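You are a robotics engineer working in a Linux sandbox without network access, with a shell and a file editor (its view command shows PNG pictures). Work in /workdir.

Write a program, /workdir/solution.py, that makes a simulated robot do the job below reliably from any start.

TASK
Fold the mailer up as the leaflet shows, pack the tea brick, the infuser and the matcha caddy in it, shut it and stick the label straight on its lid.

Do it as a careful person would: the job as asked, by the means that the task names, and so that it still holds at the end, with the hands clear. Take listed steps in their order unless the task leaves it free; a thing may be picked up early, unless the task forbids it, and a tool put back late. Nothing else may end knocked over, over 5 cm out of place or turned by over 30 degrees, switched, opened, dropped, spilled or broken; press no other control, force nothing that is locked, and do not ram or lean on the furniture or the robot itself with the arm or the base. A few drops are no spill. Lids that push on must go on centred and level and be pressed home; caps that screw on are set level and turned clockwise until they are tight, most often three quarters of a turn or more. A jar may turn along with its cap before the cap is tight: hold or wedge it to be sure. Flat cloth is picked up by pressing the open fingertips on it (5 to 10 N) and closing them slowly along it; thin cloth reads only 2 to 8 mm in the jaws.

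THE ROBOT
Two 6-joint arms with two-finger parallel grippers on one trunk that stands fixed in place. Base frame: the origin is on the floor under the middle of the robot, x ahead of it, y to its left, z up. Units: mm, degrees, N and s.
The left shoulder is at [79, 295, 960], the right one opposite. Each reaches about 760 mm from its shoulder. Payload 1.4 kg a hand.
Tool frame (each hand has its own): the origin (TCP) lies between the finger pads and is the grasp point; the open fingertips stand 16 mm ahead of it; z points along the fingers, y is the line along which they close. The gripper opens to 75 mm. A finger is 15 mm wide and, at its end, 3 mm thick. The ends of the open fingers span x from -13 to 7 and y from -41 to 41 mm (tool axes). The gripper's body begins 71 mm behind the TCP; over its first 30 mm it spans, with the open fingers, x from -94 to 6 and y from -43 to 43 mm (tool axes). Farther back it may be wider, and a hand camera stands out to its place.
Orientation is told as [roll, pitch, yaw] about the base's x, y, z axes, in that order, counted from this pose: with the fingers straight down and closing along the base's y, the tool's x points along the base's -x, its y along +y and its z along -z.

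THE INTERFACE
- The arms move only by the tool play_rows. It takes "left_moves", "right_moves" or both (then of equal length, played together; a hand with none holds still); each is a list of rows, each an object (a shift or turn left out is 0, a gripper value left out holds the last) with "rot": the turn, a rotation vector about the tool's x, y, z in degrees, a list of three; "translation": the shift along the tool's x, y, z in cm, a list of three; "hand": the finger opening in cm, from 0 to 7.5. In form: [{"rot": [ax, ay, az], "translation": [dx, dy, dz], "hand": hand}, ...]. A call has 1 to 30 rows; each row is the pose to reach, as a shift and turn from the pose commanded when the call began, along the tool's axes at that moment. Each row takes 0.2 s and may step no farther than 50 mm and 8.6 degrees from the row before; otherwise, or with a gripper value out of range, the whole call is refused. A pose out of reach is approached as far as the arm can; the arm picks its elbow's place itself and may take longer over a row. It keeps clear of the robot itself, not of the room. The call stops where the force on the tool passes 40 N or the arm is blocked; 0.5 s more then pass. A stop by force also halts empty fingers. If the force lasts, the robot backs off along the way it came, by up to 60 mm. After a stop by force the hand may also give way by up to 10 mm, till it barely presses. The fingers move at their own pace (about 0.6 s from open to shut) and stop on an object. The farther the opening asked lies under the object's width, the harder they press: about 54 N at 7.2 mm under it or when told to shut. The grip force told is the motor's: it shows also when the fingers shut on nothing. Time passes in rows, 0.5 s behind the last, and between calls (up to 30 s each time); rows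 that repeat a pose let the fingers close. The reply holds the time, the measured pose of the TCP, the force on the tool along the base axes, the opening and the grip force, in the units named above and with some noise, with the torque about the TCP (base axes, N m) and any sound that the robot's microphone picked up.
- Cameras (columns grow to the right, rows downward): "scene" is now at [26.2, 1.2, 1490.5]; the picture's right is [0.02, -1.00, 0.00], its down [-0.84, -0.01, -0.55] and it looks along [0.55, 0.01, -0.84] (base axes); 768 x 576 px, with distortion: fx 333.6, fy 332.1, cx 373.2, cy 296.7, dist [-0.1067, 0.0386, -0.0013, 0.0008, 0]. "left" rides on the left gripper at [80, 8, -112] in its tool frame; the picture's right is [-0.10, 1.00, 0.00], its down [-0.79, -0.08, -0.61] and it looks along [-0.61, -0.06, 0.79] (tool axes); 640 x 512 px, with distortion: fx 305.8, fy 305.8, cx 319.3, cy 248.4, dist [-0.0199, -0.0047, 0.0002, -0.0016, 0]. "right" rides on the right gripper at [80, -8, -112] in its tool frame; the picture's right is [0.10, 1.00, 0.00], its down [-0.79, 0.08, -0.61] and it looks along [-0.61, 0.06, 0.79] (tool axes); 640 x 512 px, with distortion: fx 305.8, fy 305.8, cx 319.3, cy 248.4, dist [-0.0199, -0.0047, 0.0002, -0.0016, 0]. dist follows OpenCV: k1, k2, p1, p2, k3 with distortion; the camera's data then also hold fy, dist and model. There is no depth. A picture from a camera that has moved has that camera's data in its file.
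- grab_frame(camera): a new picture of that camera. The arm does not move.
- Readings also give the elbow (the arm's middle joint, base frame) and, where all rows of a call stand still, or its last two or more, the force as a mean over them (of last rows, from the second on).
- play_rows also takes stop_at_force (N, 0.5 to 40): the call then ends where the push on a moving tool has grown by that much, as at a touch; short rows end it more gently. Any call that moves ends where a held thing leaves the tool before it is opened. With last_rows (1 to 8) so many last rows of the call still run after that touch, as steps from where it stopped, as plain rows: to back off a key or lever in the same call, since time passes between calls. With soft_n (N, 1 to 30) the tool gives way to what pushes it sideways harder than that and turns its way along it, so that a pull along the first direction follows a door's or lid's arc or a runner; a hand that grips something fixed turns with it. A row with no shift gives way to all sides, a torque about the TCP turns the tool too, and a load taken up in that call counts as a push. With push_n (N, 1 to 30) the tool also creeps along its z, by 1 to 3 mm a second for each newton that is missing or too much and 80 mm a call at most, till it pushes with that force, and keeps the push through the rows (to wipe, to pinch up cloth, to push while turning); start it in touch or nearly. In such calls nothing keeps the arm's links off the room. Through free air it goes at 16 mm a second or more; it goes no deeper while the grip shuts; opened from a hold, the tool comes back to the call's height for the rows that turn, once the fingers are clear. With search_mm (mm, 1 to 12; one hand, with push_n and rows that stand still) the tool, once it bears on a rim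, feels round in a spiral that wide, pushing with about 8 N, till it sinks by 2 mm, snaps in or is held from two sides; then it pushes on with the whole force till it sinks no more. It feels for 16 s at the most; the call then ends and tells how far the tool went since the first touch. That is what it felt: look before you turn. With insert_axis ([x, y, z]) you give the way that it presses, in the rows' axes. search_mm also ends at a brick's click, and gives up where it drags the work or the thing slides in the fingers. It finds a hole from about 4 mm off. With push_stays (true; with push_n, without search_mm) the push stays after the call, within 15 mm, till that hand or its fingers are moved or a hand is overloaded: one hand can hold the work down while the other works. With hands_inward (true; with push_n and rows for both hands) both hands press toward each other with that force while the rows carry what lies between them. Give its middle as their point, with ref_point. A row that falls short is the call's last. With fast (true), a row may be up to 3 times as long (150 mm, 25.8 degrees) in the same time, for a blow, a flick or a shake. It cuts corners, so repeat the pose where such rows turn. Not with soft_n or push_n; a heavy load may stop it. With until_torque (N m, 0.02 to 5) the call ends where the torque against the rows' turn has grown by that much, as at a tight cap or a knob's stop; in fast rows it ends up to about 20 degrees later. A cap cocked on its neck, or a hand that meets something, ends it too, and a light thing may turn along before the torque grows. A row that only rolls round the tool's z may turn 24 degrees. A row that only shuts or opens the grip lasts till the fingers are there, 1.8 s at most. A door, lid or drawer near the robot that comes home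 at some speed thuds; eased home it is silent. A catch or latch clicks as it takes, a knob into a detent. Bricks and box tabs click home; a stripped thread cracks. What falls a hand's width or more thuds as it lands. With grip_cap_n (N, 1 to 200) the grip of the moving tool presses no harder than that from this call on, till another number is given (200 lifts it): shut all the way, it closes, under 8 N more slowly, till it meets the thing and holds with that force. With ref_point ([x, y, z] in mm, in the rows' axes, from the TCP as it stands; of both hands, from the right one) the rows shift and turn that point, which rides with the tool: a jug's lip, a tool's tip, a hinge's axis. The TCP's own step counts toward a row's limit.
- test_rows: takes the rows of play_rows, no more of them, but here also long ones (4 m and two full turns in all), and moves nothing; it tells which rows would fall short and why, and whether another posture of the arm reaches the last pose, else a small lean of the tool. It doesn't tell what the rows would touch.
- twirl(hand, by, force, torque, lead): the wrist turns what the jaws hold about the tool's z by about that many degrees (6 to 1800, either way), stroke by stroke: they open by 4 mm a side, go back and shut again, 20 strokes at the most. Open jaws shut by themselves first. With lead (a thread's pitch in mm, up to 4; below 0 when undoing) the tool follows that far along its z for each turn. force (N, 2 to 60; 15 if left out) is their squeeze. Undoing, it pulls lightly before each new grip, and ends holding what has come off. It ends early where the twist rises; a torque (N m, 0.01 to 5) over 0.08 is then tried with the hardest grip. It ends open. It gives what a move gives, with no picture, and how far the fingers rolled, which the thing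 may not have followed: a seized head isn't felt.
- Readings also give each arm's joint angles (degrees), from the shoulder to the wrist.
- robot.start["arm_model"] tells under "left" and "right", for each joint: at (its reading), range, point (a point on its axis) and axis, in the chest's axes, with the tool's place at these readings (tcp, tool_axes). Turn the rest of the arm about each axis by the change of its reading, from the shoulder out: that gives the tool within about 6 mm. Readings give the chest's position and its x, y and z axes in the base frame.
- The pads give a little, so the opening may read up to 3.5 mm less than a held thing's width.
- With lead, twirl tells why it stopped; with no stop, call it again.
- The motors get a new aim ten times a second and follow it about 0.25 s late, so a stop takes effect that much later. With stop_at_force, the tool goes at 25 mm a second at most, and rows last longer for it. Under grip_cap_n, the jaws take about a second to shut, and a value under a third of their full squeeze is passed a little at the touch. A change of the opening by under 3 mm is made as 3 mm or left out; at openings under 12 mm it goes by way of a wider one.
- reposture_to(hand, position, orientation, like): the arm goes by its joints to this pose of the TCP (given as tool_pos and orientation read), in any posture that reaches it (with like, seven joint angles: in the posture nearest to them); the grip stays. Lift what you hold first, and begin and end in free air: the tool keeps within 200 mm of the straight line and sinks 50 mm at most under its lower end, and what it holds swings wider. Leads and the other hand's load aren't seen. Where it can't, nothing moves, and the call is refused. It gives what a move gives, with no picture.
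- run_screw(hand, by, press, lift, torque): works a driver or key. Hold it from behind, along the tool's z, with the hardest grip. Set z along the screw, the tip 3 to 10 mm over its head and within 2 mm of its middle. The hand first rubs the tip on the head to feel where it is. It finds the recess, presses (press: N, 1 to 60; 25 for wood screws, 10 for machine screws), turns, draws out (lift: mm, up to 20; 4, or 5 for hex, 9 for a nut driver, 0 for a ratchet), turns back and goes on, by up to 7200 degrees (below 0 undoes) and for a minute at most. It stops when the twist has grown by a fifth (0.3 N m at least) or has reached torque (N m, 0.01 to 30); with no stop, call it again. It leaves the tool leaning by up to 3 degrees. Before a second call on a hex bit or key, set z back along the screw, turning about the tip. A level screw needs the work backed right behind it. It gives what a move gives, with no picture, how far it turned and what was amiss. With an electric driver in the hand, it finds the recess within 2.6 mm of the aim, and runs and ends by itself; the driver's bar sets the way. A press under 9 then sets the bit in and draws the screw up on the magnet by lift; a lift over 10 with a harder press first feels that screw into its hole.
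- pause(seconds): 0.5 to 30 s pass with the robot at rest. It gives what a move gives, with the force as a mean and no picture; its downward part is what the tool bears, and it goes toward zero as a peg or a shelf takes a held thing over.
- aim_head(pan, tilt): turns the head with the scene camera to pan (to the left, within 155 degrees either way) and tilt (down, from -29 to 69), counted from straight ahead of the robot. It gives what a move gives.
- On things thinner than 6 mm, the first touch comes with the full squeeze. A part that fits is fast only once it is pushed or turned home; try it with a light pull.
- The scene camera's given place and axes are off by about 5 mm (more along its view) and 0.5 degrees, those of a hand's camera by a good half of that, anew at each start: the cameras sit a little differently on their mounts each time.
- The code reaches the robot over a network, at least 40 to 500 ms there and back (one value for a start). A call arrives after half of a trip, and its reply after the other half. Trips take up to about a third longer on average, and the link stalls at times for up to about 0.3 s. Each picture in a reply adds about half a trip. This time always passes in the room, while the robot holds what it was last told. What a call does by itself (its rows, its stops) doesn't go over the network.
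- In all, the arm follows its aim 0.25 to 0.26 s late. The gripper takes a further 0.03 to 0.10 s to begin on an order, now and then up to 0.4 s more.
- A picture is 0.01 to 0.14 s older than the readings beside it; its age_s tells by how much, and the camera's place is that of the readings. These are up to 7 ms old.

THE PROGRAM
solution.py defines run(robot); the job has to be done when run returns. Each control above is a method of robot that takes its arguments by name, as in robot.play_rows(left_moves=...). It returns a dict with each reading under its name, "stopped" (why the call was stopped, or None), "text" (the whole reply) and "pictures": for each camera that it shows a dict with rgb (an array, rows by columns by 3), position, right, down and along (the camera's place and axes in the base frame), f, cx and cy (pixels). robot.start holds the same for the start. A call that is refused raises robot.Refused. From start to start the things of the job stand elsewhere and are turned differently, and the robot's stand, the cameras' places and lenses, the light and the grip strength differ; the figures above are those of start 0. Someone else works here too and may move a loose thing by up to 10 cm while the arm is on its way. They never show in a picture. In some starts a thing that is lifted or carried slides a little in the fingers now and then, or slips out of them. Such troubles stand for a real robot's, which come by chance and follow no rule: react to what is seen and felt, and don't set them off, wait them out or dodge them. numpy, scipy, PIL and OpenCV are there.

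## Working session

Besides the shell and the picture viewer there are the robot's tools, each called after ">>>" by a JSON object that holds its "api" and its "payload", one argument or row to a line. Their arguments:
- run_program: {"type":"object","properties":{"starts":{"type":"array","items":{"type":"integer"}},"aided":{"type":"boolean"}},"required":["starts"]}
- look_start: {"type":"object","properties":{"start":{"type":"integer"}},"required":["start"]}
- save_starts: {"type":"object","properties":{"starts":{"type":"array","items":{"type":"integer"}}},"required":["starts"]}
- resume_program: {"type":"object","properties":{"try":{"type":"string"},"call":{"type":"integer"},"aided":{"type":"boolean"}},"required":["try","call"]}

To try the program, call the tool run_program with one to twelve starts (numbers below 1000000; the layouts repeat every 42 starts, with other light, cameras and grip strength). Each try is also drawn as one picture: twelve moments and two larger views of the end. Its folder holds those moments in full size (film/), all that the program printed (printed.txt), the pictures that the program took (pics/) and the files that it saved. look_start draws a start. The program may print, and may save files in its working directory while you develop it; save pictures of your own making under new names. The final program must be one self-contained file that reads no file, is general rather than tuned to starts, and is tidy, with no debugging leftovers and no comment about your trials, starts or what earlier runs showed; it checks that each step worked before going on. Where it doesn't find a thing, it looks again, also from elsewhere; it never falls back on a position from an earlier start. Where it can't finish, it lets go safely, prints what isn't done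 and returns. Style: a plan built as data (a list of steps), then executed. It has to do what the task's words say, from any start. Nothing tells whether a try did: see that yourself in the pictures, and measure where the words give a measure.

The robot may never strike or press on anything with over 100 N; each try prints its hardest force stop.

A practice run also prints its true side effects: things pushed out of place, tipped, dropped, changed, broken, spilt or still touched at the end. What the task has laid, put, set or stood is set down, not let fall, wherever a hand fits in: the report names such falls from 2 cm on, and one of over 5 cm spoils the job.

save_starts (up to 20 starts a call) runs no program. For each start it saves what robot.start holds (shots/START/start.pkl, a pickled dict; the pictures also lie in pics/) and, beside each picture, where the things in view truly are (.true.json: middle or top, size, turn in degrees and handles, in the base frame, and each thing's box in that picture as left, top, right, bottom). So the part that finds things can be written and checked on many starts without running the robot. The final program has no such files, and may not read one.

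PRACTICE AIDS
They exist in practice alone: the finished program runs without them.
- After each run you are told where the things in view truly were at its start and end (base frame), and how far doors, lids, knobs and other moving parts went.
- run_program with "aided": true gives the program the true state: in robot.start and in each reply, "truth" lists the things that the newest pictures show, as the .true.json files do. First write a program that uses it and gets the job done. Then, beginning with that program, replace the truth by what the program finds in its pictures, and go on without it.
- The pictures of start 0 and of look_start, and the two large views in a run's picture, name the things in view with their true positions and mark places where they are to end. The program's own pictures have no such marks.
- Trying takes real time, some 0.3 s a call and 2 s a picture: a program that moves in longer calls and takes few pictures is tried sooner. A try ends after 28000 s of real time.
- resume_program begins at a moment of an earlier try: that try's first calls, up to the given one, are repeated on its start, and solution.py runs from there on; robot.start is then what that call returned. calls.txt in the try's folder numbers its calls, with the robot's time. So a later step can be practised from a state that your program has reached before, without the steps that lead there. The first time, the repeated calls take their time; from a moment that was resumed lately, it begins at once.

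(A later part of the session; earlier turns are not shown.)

>>> {"api": "run_program", "payload": {
  "starts": [0,5,6,14,3,9],
  "aided": true
}}

```text
start 0: the program ran to its end; ended at 708 s after 310 calls; force stops 0; side effects: none; picture: runs/089_start0/film.png
truly, at the start (base frame, mm): mailer middle [475.0, 54.0, 741.0], turned -97.0 degrees; tea brick middle [488.0, 349.0, 755.0], turned -79.0 degrees; mailer inside top [479.0, 53.0, 743.0], turned -97.0 degrees; infuser middle [569.0, 364.0, 757.0], turned -83.0 degrees; matcha caddy middle [407.0, 348.0, 757.0], turned -83.0 degrees; label middle [472.0, -301.0, 815.0], turned -129.0 degrees; mailer right front ear middle [380.0, -50.0, 741.0], turned to -0.0 degrees (shut 90.0, open 0.0); mailer front wall middle [393.0, 63.0, 741.0], turned to 0.0 degrees (shut 90.0, open 0.0); mailer left front ear middle [407.0, 177.0, 741.0], turned to -0.0 degrees (shut 90.0, open 0.0); mailer right outer wall middle [460.0, -67.0, 741.0], turned to -0.0 degrees (shut 90.0, open 0.0); mailer right wall top middle [457.0, -97.0, 741.0], turned to 0.0 degrees (shut 90.0, open 0.0); mailer right inner wall middle [453.0, -127.0, 741.0], turned to 0.0 degrees (shut 90.0, open 0.0); mailer left wall top middle [493.0, 204.0, 741.0], turned to 0.0 degrees (shut 90.0, open 0.0); mailer left inner wall middle [496.0, 234.0, 741.0], turned to 0.0 degrees (shut 90.0, open 0.0); mailer left outer wall middle [489.0, 174.0, 741.0], turned to -0.0 degrees (shut 90.0, open 0.0); order tray middle [492.0, 354.0, 744.0], turned -83.0 degrees
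truly, at the end (base frame, mm): mailer middle [395.0, 20.0, 741.0], turned -91.0 degrees; tea brick middle [389.0, -23.0, 752.0], turned 0.0 degrees; mailer inside top [399.0, 20.0, 743.0], turned -91.0 degrees; infuser middle [378.0, 23.0, 754.0], turned 176.0 degrees; matcha caddy middle [392.0, 73.0, 754.0], turned -124.0 degrees; label middle [472.0, -301.0, 815.0], turned -129.0 degrees; mailer left lid wing middle [423.0, 111.0, 847.0], turned to 63.1 degrees (shut 90.0, open 0.0); mailer right lid wing middle [420.0, -71.0, 847.0], turned to 63.0 degrees (shut 90.0, open 0.0); mailer left wall top middle [397.0, 111.0, 797.0], turned to 80.9 degrees (shut 90.0, open 0.0); mailer right wall top middle [394.0, -70.0, 797.0], turned to 81.0 degrees (shut 90.0, open 0.0); mailer left outer wall middle [397.0, 114.0, 769.0], turned to 89.6 degrees (shut 90.0, open 0.0); mailer right outer wall middle [394.0, -73.0, 769.0], turned to 89.6 degrees (shut 90.0, open 0.0); mailer left inner wall middle [397.0, 107.0, 771.0], turned to 98.2 degrees (shut 90.0, open 0.0); mailer right inner wall middle [394.0, -66.0, 771.0], turned to 98.2 degrees (shut 90.0, open 0.0); mailer tuck flap middle [406.0, 20.0, 910.0], turned to 58.2 degrees (shut 90.0, open 0.0); label feeder middle [503.0, -326.0, 777.0], turned -129.0 degrees
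truly, parts that move: mailer right front ear turns from 90 (shut) to 0 (open) degrees: -0 at the start, -9.2 to 152.5 on the way, 89.5 at the end; mailer front wall turns from 90 (shut) to 0 (open) degrees: 0 at the start, 0 to 139.3 on the way, 89.5 at the end; mailer left front ear turns from 90 (shut) to 0 (open) degrees: -0 at the start, -9.2 to 154.5 on the way, 89.5 at the end; mailer right outer wall turns from 90 (shut) to 0 (open) degrees: -0 at the start, -0.1 to 90.4 on the way, 89.6 at the end; mailer right wall top turns from 90 (shut) to 0 (open) degrees: 0 at the start, 0 to 98.3 on the way, 81 at the end; mailer right inner wall turns from 90 (shut) to 0 (open) degrees: 0 at the start, 0 to 107 on the way, 98.2 at the end; mailer left wall top turns from 90 (shut) to 0 (open) degrees: 0 at the start, 0 to 98.2 on the way, 80.9 at the end; mailer left inner wall turns from 90 (shut) to 0 (open) degrees: 0 at the start, 0 to 106.6 on the way, 98.2 at the end

start 5: the program ran to its end; ended at 594 s after 296 calls; force stops 0; side effects: none; picture: runs/089_start5/film.png
truly, at the start (base frame, mm): mailer middle [302.0, 72.0, 741.0], turned -120.0 degrees; tea brick middle [383.0, 369.0, 755.0], turned -99.0 degrees; mailer inside top [305.0, 70.0, 743.0], turned -120.0 degrees; infuser middle [465.0, 354.0, 757.0], turned -103.0 degrees; matcha caddy middle [307.0, 396.0, 757.0], turned -103.0 degrees; label middle [368.0, -267.0, 815.0], turned -126.0 degrees; mailer right outer wall middle [241.0, -32.0, 741.0], turned to -0.0 degrees (shut 90.0, open 0.0); mailer right wall top middle [225.0, -59.0, 741.0], turned to 0.0 degrees (shut 90.0, open 0.0); mailer right back ear middle [315.0, -68.0, 741.0], turned to 0.0 degrees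 (shut 90.0, open 0.0); order tray middle [389.0, 372.0, 744.0], turned -103.0 degrees; mailer right inner wall middle [210.0, -85.0, 741.0], turned to 0.0 degrees (shut 90.0, open 0.0); mailer right front ear middle [174.0, 15.0, 741.0], turned to -0.0 degrees (shut 90.0, open 0.0); mailer back wall middle [374.0, 30.0, 741.0], turned to -0.0 degrees (shut 90.0, open 0.0); mailer front wall middle [231.0, 114.0, 741.0], turned to 0.0 degrees (shut 90.0, open 0.0); mailer right lid wing middle [393.0, -99.0, 741.0], turned to 0.0 degrees (shut 90.0, open 0.0); mailer left front ear middle [289.0, 212.0, 741.0], turned to -0.0 degrees (shut 90.0, open 0.0)
truly, at the end (base frame, mm): mailer middle [401.0, 27.0, 741.0], turned -90.0 degrees; tea brick middle [397.0, -20.0, 752.0], turned -180.0 degrees; mailer inside top [405.0, 27.0, 743.0], turned -90.0 degrees; infuser middle [385.0, 27.0, 754.0], turned -154.0 degrees; matcha caddy middle [397.0, 80.0, 754.0], turned -147.0 degrees; label middle [368.0, -267.0, 815.0], turned -126.0 degrees; mailer left lid wing middle [427.0, 118.0, 847.0], turned to 62.7 degrees (shut 90.0, open 0.0); mailer right lid wing middle [426.0, -64.0, 847.0], turned to 63.2 degrees (shut 90.0, open 0.0); mailer left wall top middle [402.0, 117.0, 797.0], turned to 80.8 degrees (shut 90.0, open 0.0); mailer right wall top middle [400.0, -63.0, 797.0], turned to 80.5 degrees (shut 90.0, open 0.0); label feeder middle [400.0, -290.0, 777.0], turned -126.0 degrees; mailer left outer wall middle [402.0, 120.0, 769.0], turned to 89.6 degrees (shut 90.0, open 0.0); mailer right outer wall middle [400.0, -67.0, 769.0], turned to 89.6 degrees (shut 90.0, open 0.0); mailer left inner wall middle [402.0, 113.0, 771.0], turned to 98.4 degrees (shut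 90.0, open 0.0); mailer left front ear middle [370.0, 117.0, 768.0], turned to 89.5 degrees (shut 90.0, open 0.0); mailer right inner wall middle [400.0, -60.0, 771.0], turned to 98.6 degrees (shut 90.0, open 0.0)
truly, parts that move: mailer right outer wall turns from 90 (shut) to 0 (open) degrees: -0 at the start, -0.1 to 90.4 on the way, 89.6 at the end; mailer right wall top turns from 90 (shut) to 0 (open) degrees: 0 at the start, 0 to 98.4 on the way, 80.5 at the end; mailer right back ear turns from 90 (shut) to 0 (open) degrees: 0 at the start, -72.5 to 156.6 on the way, 89.5 at the end; mailer right inner wall turns from 90 (shut) to 0 (open) degrees: 0 at the start, 0 to 104.6 on the way, 98.6 at the end; mailer right front ear turns from 90 (shut) to 0 (open) degrees: -0 at the start, -4.1 to 154.9 on the way, 89.5 at the end; mailer back wall turns from 90 (shut) to 0 (open) degrees: -0 at the start, -0.7 to 160.6 on the way, 89 at the end; mailer front wall turns from 90 (shut) to 0 (open) degrees: 0 at the start, 0 to 137 on the way, 89.3 at the end; mailer right lid wing turns from 90 (shut) to 0 (open) degrees: 0 at the start, 0 to 112.4 on the way, 63.2 at the end

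start 6: the program ran to its end; ended at 244 s after 145 calls; force stops 0; side effects: none; picture: runs/089_start6/film.png
truly, at the start (base frame, mm): mailer middle [332.0, 151.0, 741.0], turned -96.0 degrees; tea brick middle [434.0, 441.0, 755.0], turned -90.0 degrees; mailer inside top [336.0, 151.0, 743.0], turned -96.0 degrees; infuser middle [517.0, 439.0, 757.0], turned -94.0 degrees; matcha caddy middle [355.0, 456.0, 757.0], turned -94.0 degrees; label middle [355.0, -217.0, 815.0], turned -95.0 degrees; mailer right front ear middle [239.0, 46.0, 741.0], turned to -0.0 degrees (shut 90.0, open 0.0); mailer right outer wall middle [319.0, 31.0, 741.0], turned to -0.0 degrees (shut 90.0, open 0.0); mailer right wall top middle [316.0, 0.0, 741.0], turned to 0.0 degrees (shut 90.0, open 0.0); mailer right inner wall middle [313.0, -30.0, 741.0], turned to 0.0 degrees (shut 90.0, open 0.0); mailer front wall middle [249.0, 160.0, 741.0], turned to 0.0 degrees (shut 90.0, open 0.0); mailer right back ear middle [401.0, 29.0, 741.0], turned to 0.0 degrees (shut 90.0, open 0.0); mailer left inner wall middle [350.0, 332.0, 741.0], turned to 0.0 degrees (shut 90.0, open 0.0); mailer left wall top middle [347.0, 302.0, 741.0], turned to 0.0 degrees (shut 90.0, open 0.0); mailer left outer wall middle [344.0, 271.0, 741.0], turned to -0.0 degrees (shut 90.0, open 0.0); mailer left front ear middle [262.0, 273.0, 741.0], turned to -0.0 degrees (shut 90.0, open 0.0)
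truly, at the end (base frame, mm): mailer middle [438.0, 100.0, 742.0], turned -77.0 degrees; tea brick middle [434.0, 441.0, 755.0], turned -90.0 degrees; mailer inside top [442.0, 100.0, 743.0], turned -77.0 degrees; infuser middle [517.0, 439.0, 757.0], turned -94.0 degrees; matcha caddy middle [355.0, 456.0, 757.0], turned -94.0 degrees; label middle [355.0, -217.0, 815.0], turned -95.0 degrees; mailer left inner wall middle [399.0, 277.0, 742.0], turned to 0.0 degrees (shut 90.0, open 0.0); mailer right front ear middle [399.0, -26.0, 766.0], turned to 0.7 degrees (shut 90.0, open 0.0); mailer left wall top middle [405.0, 248.0, 742.0], turned to 0.1 degrees (shut 90.0, open 0.0); label feeder middle [395.0, -220.0, 777.0], turned -95.0 degrees; mailer left front ear middle [349.0, 197.0, 766.0], turned to 0.0 degrees (shut 90.0, open 0.0); mailer left outer wall middle [412.0, 218.0, 742.0], turned to 0.0 degrees (shut 90.0, open 0.0); mailer right inner wall middle [478.0, -78.0, 742.0], turned to -0.0 degrees (shut 90.0, open 0.0); mailer left back ear middle [487.0, 228.0, 758.0], turned to 0.1 degrees (shut 90.0, open 0.0); mailer right wall top middle [471.0, -49.0, 742.0], turned to 0.9 degrees (shut 90.0, open 0.0); mailer right outer wall middle [465.0, -18.0, 741.0], turned to -0.0 degrees (shut 90.0, open 0.0)
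truly, parts that move: mailer right front ear turns from 90 (shut) to 0 (open) degrees: -0 at the start, -0 to 0.9 on the way, 0.7 at the end; mailer right outer wall turns from 90 (shut) to 0 (open) degrees: -0 at the start, -0.1 to 2.1 on the way, -0 at the end; mailer right wall top turns from 90 (shut) to 0 (open) degrees: 0 at the start, 0 to 0.9 on the way, 0.9 at the end; mailer right inner wall turns from 90 (shut) to 0 (open) degrees: 0 at the start, 0 to 0 on the way, -0 at the end; mailer front wall turns from 90 (shut) to 0 (open) degrees: 0 at the start, 0 to 122.7 on the way, 67 at the end; mailer right back ear turns from 90 (shut) to 0 (open) degrees: 0 at the start, 0 to 0 on the way, 0 at the end; mailer left inner wall turns from 90 (shut) to 0 (open) degrees: 0 at the start, 0 to 0 on the way, 0 at the end; mailer left wall top turns from 90 (shut) to 0 (open) degrees: 0 at the start, 0 to 0.1 on the way, 0.1 at the end

start 14: the program ran to its end; ended at 590 s after 294 calls; force stops 0; side effects: none; picture: runs/089_start14/film.png
truly, at the start (base frame, mm): mailer middle [350.0, -131.0, 741.0], turned -89.0 degrees; tea brick middle [367.0, 269.0, 755.0], turned -49.0 degrees; mailer inside top [354.0, -131.0, 743.0], turned -89.0 degrees; infuser middle [431.0, 322.0, 757.0], turned -53.0 degrees; matcha caddy middle [298.0, 228.0, 757.0], turned -53.0 degrees; label middle [357.0, -416.0, 815.0], turned -94.0 degrees; mailer front wall middle [267.0, -132.0, 741.0], turned to 0.0 degrees (shut 90.0, open 0.0); order tray middle [369.0, 275.0, 744.0], turned -53.0 degrees; mailer left front ear middle [267.0, -18.0, 741.0], turned to -0.0 degrees (shut 90.0, open 0.0); mailer left outer wall middle [348.0, -10.0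, 741.0], turned to -0.0 degrees (shut 90.0, open 0.0); mailer back wall middle [433.0, -130.0, 741.0], turned to -0.0 degrees (shut 90.0, open 0.0); mailer right front ear middle [269.0, -246.0, 741.0], turned to -0.0 degrees (shut 90.0, open 0.0); mailer right outer wall middle [351.0, -252.0, 741.0], turned to -0.0 degrees (shut 90.0, open 0.0); mailer left wall top middle [348.0, 21.0, 741.0], turned to 0.0 degrees (shut 90.0, open 0.0); mailer left inner wall middle [348.0, 51.0, 741.0], turned to 0.0 degrees (shut 90.0, open 0.0); mailer left back ear middle [430.0, -16.0, 741.0], turned to 0.0 degrees (shut 90.0, open 0.0)
truly, at the end (base frame, mm): mailer middle [403.0, 20.0, 741.0], turned -90.0 degrees; tea brick middle [400.0, -22.0, 752.0], turned -1.0 degrees; mailer inside top [407.0, 20.0, 743.0], turned -90.0 degrees; infuser middle [388.0, 25.0, 754.0], turned 159.0 degrees; matcha caddy middle [400.0, 76.0, 754.0], turned -55.0 degrees; label middle [357.0, -416.0, 815.0], turned -94.0 degrees; mailer left lid wing middle [429.0, 111.0, 847.0], turned to 62.7 degrees (shut 90.0, open 0.0); mailer right lid wing middle [430.0, -71.0, 847.0], turned to 62.6 degrees (shut 90.0, open 0.0); mailer left wall top middle [403.0, 110.0, 797.0], turned to 80.4 degrees (shut 90.0, open 0.0); mailer right wall top middle [404.0, -70.0, 797.0], turned to 80.5 degrees (shut 90.0, open 0.0); order tray middle [369.0, 275.0, 744.0], turned -53.0 degrees; mailer left outer wall middle [403.0, 113.0, 769.0], turned to 89.6 degrees (shut 90.0, open 0.0); mailer right outer wall middle [404.0, -74.0, 769.0], turned to 89.6 degrees (shut 90.0, open 0.0); mailer left inner wall middle [403.0, 106.0, 771.0], turned to 98.7 degrees (shut 90.0, open 0.0); mailer right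 inner wall middle [404.0, -67.0, 771.0], turned to 98.6 degrees (shut 90.0, open 0.0); mailer tuck flap middle [413.0, 20.0, 910.0], turned to 58.4 degrees (shut 90.0, open 0.0)
truly, parts that move: mailer front wall turns from 90 (shut) to 0 (open) degrees: 0 at the start, 0 to 138.9 on the way, 89.5 at the end; mailer left front ear turns from 90 (shut) to 0 (open) degrees: -0 at the start, -8.3 to 153.6 on the way, 89.5 at the end; mailer left outer wall turns from 90 (shut) to 0 (open) degrees: -0 at the start, -0 to 90.3 on the way, 89.6 at the end; mailer back wall turns from 90 (shut) to 0 (open) degrees: -0 at the start, -0.8 to 160.7 on the way, 89.1 at the end; mailer right front ear turns from 90 (shut) to 0 (open) degrees: -0 at the start, -8.3 to 153.7 on the way, 89.5 at the end; mailer right outer wall turns from 90 (shut) to 0 (open) degrees: -0 at the start, -0.1 to 90.4 on the way, 89.6 at the end; mailer left wall top turns from 90 (shut) to 0 (open) degrees: 0 at the start, 0 to 98.1 on the way, 80.4 at the end; mailer left inner wall turns from 90 (shut) to 0 (open) degrees: 0 at the start, 0 to 110.6 on the way, 98.7 at the end

start 3: the program ran to its end; ended at 594 s after 316 calls; force stops 0; side effects: none; picture: runs/089_start3/film.png
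truly, at the start (base frame, mm): mailer middle [284.0, -55.0, 741.0], turned -71.0 degrees; tea brick middle [408.0, 300.0, 755.0], turned 76.0 degrees; mailer inside top [288.0, -54.0, 743.0], turned -71.0 degrees; infuser middle [328.0, 322.0, 757.0], turned 72.0 degrees; matcha caddy middle [482.0, 267.0, 757.0], turned 72.0 degrees; label middle [299.0, -394.0, 815.0], turned -84.0 degrees; mailer right outer wall middle [324.0, -169.0, 741.0], turned to -0.0 degrees (shut 90.0, open 0.0); mailer right wall top middle [334.0, -198.0, 741.0], turned to 0.0 degrees (shut 90.0, open 0.0); mailer right back ear middle [399.0, -136.0, 741.0], turned to 0.0 degrees (shut 90.0, open 0.0); mailer right front ear middle [245.0, -190.0, 741.0], turned to -0.0 degrees (shut 90.0, open 0.0); mailer back wall middle [363.0, -27.0, 741.0], turned to -0.0 degrees (shut 90.0, open 0.0); mailer front wall middle [206.0, -82.0, 741.0], turned to 0.0 degrees (shut 90.0, open 0.0); mailer right inner wall middle [344.0, -227.0, 741.0], turned to 0.0 degrees (shut 90.0, open 0.0); mailer right lid wing middle [474.0, -97.0, 741.0], turned to 0.0 degrees (shut 90.0, open 0.0); mailer lid middle [439.0, -1.0, 741.0], turned to -0.0 degrees (shut 90.0, open 0.0); mailer left outer wall middle [244.0, 59.0, 741.0], turned to -0.0 degrees (shut 90.0, open 0.0)
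truly, at the end (base frame, mm): mailer middle [398.0, 23.0, 741.0], turned -91.0 degrees; tea brick middle [396.0, -19.0, 752.0], turned -1.0 degrees; mailer inside top [402.0, 23.0, 743.0], turned -91.0 degrees; infuser middle [381.0, 28.0, 754.0], turned 53.0 degrees; matcha caddy middle [396.0, 77.0, 754.0], turned -55.0 degrees; label middle [299.0, -394.0, 815.0], turned -84.0 degrees; mailer right lid wing middle [424.0, -68.0, 848.0], turned to 62.9 degrees (shut 90.0, open 0.0); mailer left lid wing middle [427.0, 114.0, 848.0], turned to 62.5 degrees (shut 90.0, open 0.0); mailer left wall top middle [399.0, 114.0, 797.0], turned to 79.9 degrees (shut 90.0, open 0.0); mailer right wall top middle [397.0, -67.0, 797.0], turned to 79.4 degrees (shut 90.0, open 0.0); order tray middle [402.0, 298.0, 744.0], turned 72.0 degrees; mailer left outer wall middle [399.0, 117.0, 769.0], turned to 89.6 degrees (shut 90.0, open 0.0); mailer right outer wall middle [397.0, -70.0, 769.0], turned to 89.6 degrees (shut 90.0, open 0.0); mailer left inner wall middle [399.0, 110.0, 771.0], turned to 99.2 degrees (shut 90.0, open 0.0); mailer right inner wall middle [397.0, -63.0, 771.0], turned to 99.7 degrees (shut 90.0, open 0.0); mailer left front ear middle [367.0, 114.0, 768.0], turned to 89.5 degrees (shut 90.0, open 0.0)
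truly, parts that move: mailer right outer wall turns from 90 (shut) to 0 (open) degrees: -0 at the start, -0.2 to 90.4 on the way, 89.6 at the end; mailer right wall top turns from 90 (shut) to 0 (open) degrees: 0 at the start, -0.1 to 98.3 on the way, 79.4 at the end; mailer right back ear turns from 90 (shut) to 0 (open) degrees: 0 at the start, -73.4 to 157.3 on the way, 89.5 at the end; mailer right front ear turns from 90 (shut) to 0 (open) degrees: -0 at the start, -3.8 to 155 on the way, 89.5 at the end; mailer back wall turns from 90 (shut) to 0 (open) degrees: -0 at the start, -0.9 to 161 on the way, 89 at the end; mailer front wall turns from 90 (shut) to 0 (open) degrees: 0 at the start, 0 to 136.9 on the way, 89.6 at the end; mailer right inner wall turns from 90 (shut) to 0 (open) degrees: 0 at the start, 0 to 112 on the way, 99.7 at the end; mailer right lid wing turns from 90 (shut) to 0 (open) degrees: 0 at the start, 0 to 112 on the way, 62.9 at the end

start 9: the program ran to its end; ended at 632 s after 334 calls; force stops 1, the hardest at 40 N; side effects: none; picture: runs/089_start9/film.png
truly, at the start (base frame, mm): mailer middle [401.0, 38.0, 741.0], turned -87.0 degrees; tea brick middle [457.0, 336.0, 755.0], turned -79.0 degrees; mailer inside top [405.0, 38.0, 743.0], turned -87.0 degrees; infuser middle [538.0, 350.0, 757.0], turned -83.0 degrees; matcha caddy middle [376.0, 334.0, 757.0], turned -83.0 degrees; label middle [418.0, -314.0, 815.0], turned -117.0 degrees; mailer right front ear middle [326.0, -81.0, 741.0], turned to -0.0 degrees (shut 90.0, open 0.0); mailer front wall middle [318.0, 33.0, 741.0], turned to 0.0 degrees (shut 90.0, open 0.0); mailer right outer wall middle [408.0, -83.0, 741.0], turned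 to -0.0 degrees (shut 90.0, open 0.0); mailer right wall top middle [410.0, -114.0, 741.0], turned to 0.0 degrees (shut 90.0, open 0.0); mailer right inner wall middle [411.0, -144.0, 741.0], turned to 0.0 degrees (shut 90.0, open 0.0); mailer left front ear middle [313.0, 147.0, 741.0], turned to -0.0 degrees (shut 90.0, open 0.0); mailer left inner wall middle [390.0, 220.0, 741.0], turned to 0.0 degrees (shut 90.0, open 0.0); mailer left wall top middle [392.0, 189.0, 741.0], turned to 0.0 degrees (shut 90.0, open 0.0); mailer right back ear middle [489.0, -72.0, 741.0], turned to 0.0 degrees (shut 90.0, open 0.0); mailer left outer wall middle [394.0, 158.0, 741.0], turned to -0.0 degrees (shut 90.0, open 0.0)
truly, at the end (base frame, mm): mailer middle [379.0, 59.0, 741.0], turned -114.0 degrees; tea brick middle [361.0, 14.0, 752.0], turned -25.0 degrees; mailer inside top [382.0, 57.0, 743.0], turned -114.0 degrees; infuser middle [369.0, 63.0, 754.0], turned 152.0 degrees; matcha caddy middle [397.0, 112.0, 754.0], turned -135.0 degrees; label middle [418.0, -314.0, 815.0], turned -117.0 degrees; mailer right lid wing middle [360.0, -33.0, 841.0], turned to 62.2 degrees (shut 90.0, open 0.0); mailer left lid wing middle [433.0, 135.0, 841.0], turned to 62.4 degrees (shut 90.0, open 0.0); mailer left wall top middle [415.0, 142.0, 797.0], turned to 85.9 degrees (shut 90.0, open 0.0); mailer left outer wall middle [416.0, 145.0, 769.0], turned to 89.5 degrees (shut 90.0, open 0.0); mailer right wall top middle [343.0, -24.0, 797.0], turned to 86.0 degrees (shut 90.0, open 0.0); mailer left inner wall middle [413.0, 138.0, 770.0], turned to 93.3 degrees (shut 90.0, open 0.0); mailer right back ear middle [372.0, -36.0, 768.0], turned to 89.5 degrees (shut 90.0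, open 0.0); order tray middle [461.0, 340.0, 744.0], turned -83.0 degrees; mailer right outer wall middle [341.0, -27.0, 769.0], turned to 89.5 degrees (shut 90.0, open 0.0); mailer right inner wall middle [344.0, -20.0, 770.0], turned to 93.2 degrees (shut 90.0, open 0.0)
truly, parts that move: mailer right front ear turns from 90 (shut) to 0 (open) degrees: -0 at the start, -5 to 153.5 on the way, 89.5 at the end; mailer front wall turns from 90 (shut) to 0 (open) degrees: 0 at the start, 0 to 137.8 on the way, 89.5 at the end; mailer right outer wall turns from 90 (shut) to 0 (open) degrees: -0 at the start, -0.2 to 90.4 on the way, 89.5 at the end; mailer right wall top turns from 90 (shut) to 0 (open) degrees: 0 at the start, 0 to 98.4 on the way, 86 at the end; mailer right inner wall turns from 90 (shut) to 0 (open) degrees: 0 at the start, 0 to 104 on the way, 93.2 at the end; mailer left front ear turns from 90 (shut) to 0 (open) degrees: -0 at the start, -5 to 154.3 on the way, 89.5 at the end; mailer left inner wall turns from 90 (shut) to 0 (open) degrees: 0 at the start, 0 to 105.4 on the way, 93.3 at the end; mailer left wall top turns from 90 (shut) to 0 (open) degrees: 0 at the start, 0 to 98.1 on the way, 85.9 at the end
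```

```bash
cd /workdir; cat > dev/s <<'EOF'
#!/bin/sh
# short view of the last run: step names, troubles
cd /workdir; n=${1:-$(ls runs | tail -1 | cut -d_ -f1)}; for d in runs/${n}_*; do echo "== $d"; awk '/^\[/{printf "%s%s ", $1, $3} /^(Trouble|STOP|Traceback|[A-Za-z]*Error)/{print ""; sub(/Trouble trying to [^:]*:/,"  !"); print substr($0,1,110)}' $d/log.txt; echo; done
EOF
chmod +x dev/s; dev/s
```

```text
== runs/089_start0
[0]survey [5]slide_blank [10]slide_blank [15]slide_blank [20]calibrate [38]calibrate [56]prise_front 
  ! stopped in row 12 (left hand): the held thing left the tool; the commanded pose is now the measured one
[76]lift_lid [88]slide_blank [93]crease_front [110]crease_back [127]fold_side [155]fold_side [183]lean_lid_back [194]pack [210]pack [226]pack [242]crease_flap [257]crease_flap [272]crease_flap [286]wings_in [294]wings_in [302]wings_in 
STOP 310 given up

== runs/089_start14
[0]survey [5]slide_blank [10]calibrate [28]calibrate [46]prise_front [57]lift_lid [69]slide_blank [74]crease_front [92]crease_back [111]fold_side [139]fold_side [167]lean_lid_back [178]pack [194]pack [210]pack [226]crease_flap [241]crease_flap [256]crease_flap [270]wings_in [278]wings_in [286]wings_in 
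STOP 294 given up

== runs/089_start3
[0]survey [5]slide_blank [10]calibrate [28]calibrate [46]prise_front [57]lift_lid [69]slide_blank [74]crease_front [91]crease_back [109]fold_side [137]fold_side [165]lean_lid_back [176]pack 
  ! stopped in row 1 (left hand): the held thing left the tool; the commanded pose is now the measured one
[200]pack [216]pack [232]pack [248]crease_flap [263]crease_flap [278]crease_flap [292]wings_in [300]wings_in [308]wings_in 
STOP 316 given up

== runs/089_start5
[0]survey [5]slide_blank [10]slide_blank [15]calibrate [33]calibrate [51]prise_front [62]lift_lid [74]slide_blank [79]crease_front [95]crease_back [113]fold_side [141]fold_side [169]lean_lid_back [180]pack [196]pack [212]pack [228]crease_flap [243]crease_flap [258]crease_flap [272]wings_in [280]wings_in [288]wings_in 
STOP 296 given up

== runs/089_start6
[0]survey [5]slide_blank [10]calibrate [28]calibrate [46]prise_front [57]lift_lid [69]slide_blank [74]crease_front 
  ! stopped in row 1 (right hand): the arm was blocked (hand on something outside); the commanded pose is now 
[103]crease_back 
  ! the left hand cannot reach [561. 299. 799.]
[117]crease_back 
  ! the left hand cannot reach [562. 301. 798.]
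[131]crease_back 
  ! the left hand cannot reach [562. 303. 798.]

STOP 145 given up

== runs/089_start9
[0]survey [5]slide_blank [10]calibrate [28]calibrate [46]prise_front [57]lift_lid [69]slide_blank [69]crease_front [83]crease_back [102]fold_side 
  ! stopped in row 3 (right hand): the force on the tool passed its limit at 40 N (the readings are from after
[136]fold_side [156]fold_side [184]lean_lid_back [195]pack [211]pack [227]pack [243]crease_flap [258]crease_flap [273]crease_flap [287]wings_in [295]tuck_in [308]tuck_in [321]tuck_in 
STOP 334 given up
```

```bash
cd /workdir && wc -l src/*.py dev/* 2>/dev/null; cat src/e_job.py src/h_pack.py
```

```text
    137 src/aa_geom.py
     47 src/ab_card.py
    113 src/b_camera.py
     96 src/bb_fit.py
    122 src/bc_things.py
    226 src/c_rig.py
    148 src/e_job.py
    156 src/f_fold.py
    107 src/g_sides.py
    116 src/h_pack.py
     60 src/i_label.py
     64 src/z_plan.py
      3 dev/all.py
    110 dev/base.py
     13 dev/cal.py
  17596 dev/calfit.pkl
     25 dev/cam.py
     39 dev/data.py
    112 dev/dbg.py
    105 dev/dbg_old.py
      2 dev/e.py
     41 dev/fake.py
     49 dev/fit.py
     36 dev/kin.py
      2 dev/l
     19 dev/label_073.py
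     19 dev/lay.py
     51 dev/lib0.py
      2 dev/mk.sh
     80 dev/model.py
     15 dev/mont.py
     34 dev/opt.py
     16 dev/room.py
      3 dev/s
      7 dev/s1.py
     12 dev/sub.py
     29 dev/t1.py
     10 dev/t10.py
      4 dev/t11.py
     19 dev/t12.py
      9 dev/t13.py
     12 dev/t14.py
     10 dev/t15.py
     11 dev/t16.py
     45 dev/t17.py
     14 dev/t18.py
     27 dev/t19.py
      8 dev/t2.py
     35 dev/t20.py
     19 dev/t21.py
     13 dev/t22.py
     15 dev/t23.py
     29 dev/t24.py
      9 dev/t25.py
      6 dev/t26.py
     20 dev/t3.py
      9 dev/t4.py
     37 dev/t5.py
     48 dev/t6.py
     15 dev/t7.py
      7 dev/t8.py
     35 dev/t9.py
      8 dev/v1.py
     14 dev/v2.py
     10 dev/v3.py
      9 dev/v4.py
  20319 total


# ---------------------------------------------------------------- what the robot knows, and its basic moves

MIRRORS = {"left": np.eye(4), "right": np.diag([1.0, -1.0, 1.0, 1.0])}


def lean(back, out, spin):
    """Axes of the left hand: it leans toward the lid and to the left; spin turns its camera from the front to the left."""
    return turn((-out, back, 0)) @ turn(-Z * spin) @ FINGERS_DOWN


def to(point, axes, finger=0, **more):
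    """A waypoint in the mailer's frame; the tip of a finger that far along the closing line goes to the point."""
    return At(frame(point, axes) @ frame((-2, -finger, 0)), **more)


WATCH = to((-10, 200, 125), lean(-8, 35, 70), grip=75)


class Job:
    """Paths are written for the left hand in the mailer's frame; the right hand takes their mirror image."""

    def __init__(self, rig):
        self.rig = rig
        self.hands = rig.hands
        self.box = on_table(400, 0, 0)
        self.folds = {}
        self.expected = {}
        self.locked = set()
        self.places = {}
        self.room = {}
        self.taken = {}

    def placed(self, hand, at, base=None):
        base = (self.box if base is None else base) @ MIRRORS[hand]
        at = copy.copy(at)
        if at.pose is not None:
            at.pose = base @ at.pose @ MIRRORS[hand]
        if at.push is not None:
            at.push = base[:3, :3] @ at.push
        return at

    def move(self, hand, path, other=None, base=None, **options):
        paths = {hand: path, OTHER[hand]: other} if other else {hand: path}
        self.rig.move({name: [self.placed(name, at, base) for at in some] for name, some in paths.items()}, **options)

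    def local(self, hand, pose):
        return MIRRORS[hand] @ inverse(self.box) @ pose @ MIRRORS[hand]

    def shifted(self, hand, shift, **more):
        return At(frame(shift) @ self.local(hand, self.hands[hand].goal), **more)

    def braced(self, hand, path, **options):
        """The other hand, which holds the mailer down, takes up the level part of the push."""
        down = self.hands[OTHER[hand]].push * Z
        self.move(hand, path, [At() if at.push is None else At(push=down + at.push * (-0.7, 0.7, 0)) for at in path], **options)

    def steer(self, hand, path):
        """Pushes along a path, learning from each lag what force the card takes."""
        arm, extra, last = self.hands[hand], np.zeros(3), path[0].push
        for at in path:
            extra, last = Rotation.align_vectors([at.push], [last])[0].apply(extra), at.push
            for _ in range(3):
                self.braced(hand, [At(at.pose, at.grip, at.push + extra)], speed=50)
                lag, levers = gap(arm.goal, arm.pose)[:3], arm_levers(hand, arm.angles)
                more = 0.7 * np.linalg.solve(1000 * levers / JOINT_STIFFNESS @ levers.T + np.eye(3), lag)
                extra += more @ (self.box @ MIRRORS[hand])[:3, :3] / max(1, np.linalg.norm(more) / 2.5)
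                if np.linalg.norm(lag) < 6:
                    break

    def bear(self, hand, way, travel):
        """Pushes harder and harder till the fingers have gone that far, then lets the crease settle."""
        arm, way = self.hands[hand], self.placed(hand, At(push=way)).push
        start = arm.pose
        for _ in range(12):
            self.rig.move({hand: [At(push=arm.push + 2 * way)]})
            if gap(arm.pose, start)[:3] @ way > travel or np.linalg.norm(arm.force) > 31:
                break
        self.rig.move({hand: [At(push=arm.push - 4 * way), At(rows=22)]})

    def hold(self, hand, point, axes, force):
        self.move(hand, [to((point[0] - 45, max(point[1], 170), 110), axes, grip=0, speed=220),
                         to((point[0] - 12, point[1] + 15, 70), axes), to((*point, 12), axes),
                         to((*point, CARD), axes, speed=25), At(push=-force * Z)])

    def let_go(self, hand):
        self.move(hand, [At(push=0, rows=4), self.shifted(hand, (-12, 15, 70)), self.shifted(hand, (-45, 100, 110))])

    def stand_back(self):
        self.rig.move({hand: [At(frame((270, s * 480, 940), FINGERS_DOWN), 75)] for hand, s in SIDE.items()}, speed=220)

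    def between_things(self, y, left, right):
        """The y nearest to the wished one that leaves so much room to the goods and to the feeder."""
        low, high = self.room["right"] + right, self.room["left"] - left
        return np.clip(y, low, high) if low < high else (2 * low + high) / 3

    def sight(self, cameras=HANDS):
        """Measures where the mailer lies and how its creases stand: as expected, as they were, or in between."""
        pictures = [self.rig.look(camera) for camera in ("scene", *cameras)]
        before = {**dict.fromkeys(self.expected, 0), **self.folds}
        spreads = {"box": (15, 15, 6), **{name: 12 for name in before if name not in self.locked}}
        spreads.update({picture: (1, 1, 1, 0.25, 0.25, 0.25) for picture in pictures})
        fits = []
        for share in (1, 0.5, 0) if self.expected else (0,):
            folds = {name: angle + share * (self.expected.get(name, angle) - angle) for name, angle in before.items()}
            found, _, shares = fit_mailer(pictures, self.box, folds, spreads)
            fits.append((found["support"] * (1 + 0.02 * share), np.mean(shares), found))
        _, fitting, found = max(fits, key=lambda fit: fit[0])
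        require(fitting > 0.5, "the mailer does not look as it should")
        self.box, self.folds, self.expected = found["box"], {name: found[name] for name in before}, {}

    def inspect(self):
        """Looks at the mailer from both sides; if it is not where it was, looks for it."""
        watch = [WATCH, At()]
        for again in (True, False):
            self.move("left", watch, watch, on_table(410, np.clip(self.box[1, 3], -120, 160), 0), speed=220)
            with contextlib.suppress(Trouble if again else ()):
                return self.sight()
            self.stand_back()
            self.box, _ = seek_mailer(self.rig.look("scene"), on_table(400, 0, 0), self.folds)

    def find(self, hand, name):
        """Looks at a thing from close by; if it is not there, looks over the whole table first."""
        for _ in range(3):
            place = self.places[name]
            heading = atan(place[1, 3] - 300 * SIDE[hand], place[0, 3] - 60)
            view = frame(place[:3, 3] + 100 * Z, turn(Z * heading) @ lean(-25, 0, 0))
            self.rig.move({hand: [At(view, 75), At()]}, speed=220)
            self.places[name], score = seek_thing(self.rig.look(hand), name, frame(place[:3, 3]), 50)
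            if score > 0.5 and np.linalg.norm(gap(self.places[name], place)[:3]) < 25:
                return self.places[name]
            self.stand_back()
            self.places[name], score = seek_thing(self.rig.look("scene"), name, frame(HAUNTS[name]), 330)
            require(score > 0.3, f"the {name} is not in sight")
        raise Trouble(f"the {name} cannot be made out from close by")

    def withdraw(self):
        """After trouble: stops pushing, puts back what is still held, and draws both hands up and away."""
        self.rig.move({hand: [At(push=0)] for hand in HANDS})
        for hand, arm in self.hands.items():
            origin = self.taken.pop(hand, None)
            if origin is not None and arm.opening > arm.grip + 0.1:
                self.rig.move({hand: [At(frame(90 * Z) @ arm.goal), At(frame(90 * Z) @ origin), At(origin, speed=60)]})
            self.rig.move({hand: [At(grip=arm.opening + 14)]}, grip_cap_n=200)
        for hand, arm in self.hands.items():
            self.rig.move({hand: [At(frame((-10, 30 * SIDE[hand], max(TABLE + 130 - arm.goal[2, 3], 40))) @ arm.goal)]}, speed=80)
        self.stand_back()


# ---------------------------------------------------------------- packing

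# name: width in the jaws, spin and roll of the hand over the mailer, and the fingertips' way down into it
GOODS = {"tea brick": (46, 0, 7, [(0, -30, 76), (0, -36, 18), (0, -47, 14), (0, -47, 9)]),
         "infuser": (44, 90, 0, [(-6, 12, 76), (-9, 8, 16), (-11, 1, 12), (-11, 1, 8.5)]),
         "matcha caddy": (55, 90, 0, [(0, 44, 76), (2, 48, 42), (4, 52, 34), (4, 52, 8.5)])}


def lean_lid_back(job):
    def lid(angle, **more):
        return to(carry(panel_pose("lid", {"back": 89, "lid": angle}), (190, 55, CARD + 2)), lean(-45, 20, 0), **more)

    clamp(job, "left", 33)
    carry_to(job, "left", job.between_things(25, 190, 195), 0)
    job.expected = {"lid": -18}
    job.move("right", [lid(25, grip=0), lid(0), lid(-40, push=(1.5, 0, -1), speed=80), At(rows=10), lid(-10, push=0), lid(20)])
    unclamp(job, "left")


def is_packed(job, name):
    job.inspect()
    place, score = seek_thing(job.rig.look("scene"), name, job.box @ frame(CARD * Z), 70)
    return score > 0.4 and (np.abs(carry(inverse(job.box), place[:3, 3])) < (38, 68, 9)).all()


def pack(job, name):
    width, spin, roll, way = GOODS[name]
    arm, place = job.hands["left"], job.find("left", name)
    grasp = max((place @ frame(axes=turn(Z * heading)) @ to((0, 0, 7), lean(-25, 0, 0)).pose
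                 for heading in range(0, 360, 180 if THINGS[name][2] else 10)), key=lambda pose: joint_room("left", pose))
    job.rig.move({"left": [At(frame(50 * Z) @ grasp), At(grasp, speed=80)]})
    job.rig.move({"left": [At(grip=width - 9)]})
    require(abs(arm.opening - width + 1.5) < 4, f"the {name} is not in the fingers")
    job.taken["left"] = grasp
    job.rig.move({"left": [At(frame(36 * Z) @ grasp, speed=80)]})
    job.sight(["right"])
    axes = turn(-Z * spin) @ turn(-X * roll) @ lean(-25, 0, 0)
    job.move("left", [to((-15, 150, 50), turn(Z * spin / 4) @ axes), to((-15, 145, 82), turn(Z * spin / 4) @ axes), to(way[0], axes)])
    require(arm.opening > width - 5.5, f"the {name} has slipped out")
    job.move("left", [to(point, axes) for point in way[1:]], speed=60)
    require(gap(arm.pose, arm.goal)[2] < 10, f"the {name} does not go down to the floor")
    job.move("left", [At(grip=width + 6)])
    del job.taken["left"]
    job.move("left", [job.shifted("left", (-5, 8, 70), speed=80), job.shifted("left", (-20, 100, 100))])


# ---------------------------------------------------------------- shutting the lid


def crease_flap(job, hand, name, point, slant, lid, angle):
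    """Takes a flap of the lid by its edge and folds it, leaning the lid back meanwhile."""
    def held(lid, angle, out=0, **more):
        return by_edge(panel_pose(name, {"back": 89, "lid": lid, name: angle}), point, slant, out, **more)

    flap = name.replace("left", hand)
    job.folds.setdefault(flap, 0)
    clamp(job, OTHER[hand], 33)
    job.sight([hand])
    job.expected = {"lid": 0.5 * lid, flap: 0.54 * angle}
    first = job.folds["lid"], job.folds[flap]
    near = held(*first)
    near.pose[:3, :3] = held(first[0], max(first[1], 12)).pose[:3, :3]
    job.move(hand, [At(near.pose @ frame(-60 * Z), 45, speed=220), near, At(grip=0, rows=5)])
    require(job.hands[hand].opening > 0.5, f"the {flap} is not in the fingers")
    job.move(hand, [held(*(first + share * (vec(lid, angle) - first))) for share in (0.3, 0.55, 0.8, 1)] + [At(rows=15)], speed=90)
    job.move(hand, [held(0.75 * lid, 0.75 * angle), held(0.5 * lid, 0.54 * angle)], speed=90)
    job.move(hand, [At(grip=30)])
    job.move(hand, [held(0.5 * lid, 0.54 * angle, 60)])
    unclamp(job, OTHER[hand])


def wings_in(job):
    """On each side one finger holds a wing in, while the other presses the lid down by its tuck flap."""
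    def span(lid, wing, tuck=64, off=0, **more):
        folds = {"back": 89, "lid": lid, "left wing": wing, "tuck": tuck}
        low = carry(panel_pose("left wing", folds), (185, 113, -1))
        high = carry(panel_pose("tuck", folds), (243, 45, 0))
        line = unit(low - high)
        across = unit(np.cross(line, lean(-3, 50, 0)[:, 2]))
        return to(high + off * Y - min(off, 14) * panel_pose("tuck", folds)[:3, 2], np.column_stack([across, line, np.cross(across, line)]),
                  -28, grip=56, push=(0, 0, 0) if off else (0, -2.5, -1), **more)

    lid, job.expected = job.folds["lid"], {"lid": 36, "left wing": 88, "right wing": 88}
    for path in ([span(lid, 90, off=70, speed=220), span(lid, 90, off=24, speed=150), span(lid + 8, 102, 61)],
                 [span(10, 104), span(25, 104, 66)], [span(42, 103, 68), span(58, 100, 70), At(rows=15)], [span(56, 90, off=70, speed=100)]):
        job.move("left", path, path, speed=50)


def tuck_in(job):
    """With one finger planted behind the mailer, bends the tuck flap under and leads it behind the front wall."""
    def flap(lid, tuck, off=0, **more):
        def point(lid, tuck):
            return carry(panel_pose("tuck", {"back": 90, "lid": lid, "tuck": tuck}), (242, -35, -1 - off))

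        levers = np.degrees([point(lid + 1, tuck), point(lid, tuck + 1)] - point(lid, tuck))
        force = np.linalg.pinv(levers) @ (4 * (lid - 25), 2.2 * (tuck - 60))
        return to(point(lid, tuck), lean(-35, 25, 90), -15, grip=30, push=0 if off else force, **more)

    behind, now, job.expected = lean(-3, 50, 0), (job.folds["lid"], job.folds["tuck"]), {"lid": 72, "tuck": 100}
    job.move("right", [to((80, 140, 90), behind, grip=0, speed=220), to((72, 25, 20), behind), to((62, 22, 0), behind, speed=30), At(push=-12 * Z)])
    job.move("left", [flap(*now, off=50, speed=220), flap(*now, off=2)], speed=40)
    for rows in (((42, 68), (47, 100), (52, 115)), ((62, 115),), ((75, 108),)):
        job.braced("left", [flap(*row) for row in rows], speed=40)
    job.braced("left", [At(push=0, rows=2)])
    job.move("left", [At(grip=45)])
    job.move("left", [job.shifted("left", (-25, 15, 35))])
    job.move("right", [At(push=0, rows=3), to((72, 25, 20), behind), to((80, 140, 90), behind)])


def press_lid(job):
    above, job.expected = lean(-10, 25, 90), {"lid": 90, "tuck": 90}
    job.move("left", [to((-30, 0, 140), above, grip=0), to((-22, 0, 90), above), to((-30, 0, 57), above, push=-3 * Z, speed=40),
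                      At(push=-8 * Z), At(rows=20)])
    job.move("left", [At(push=0, rows=2), to((-42, 30, 110), above)])
```

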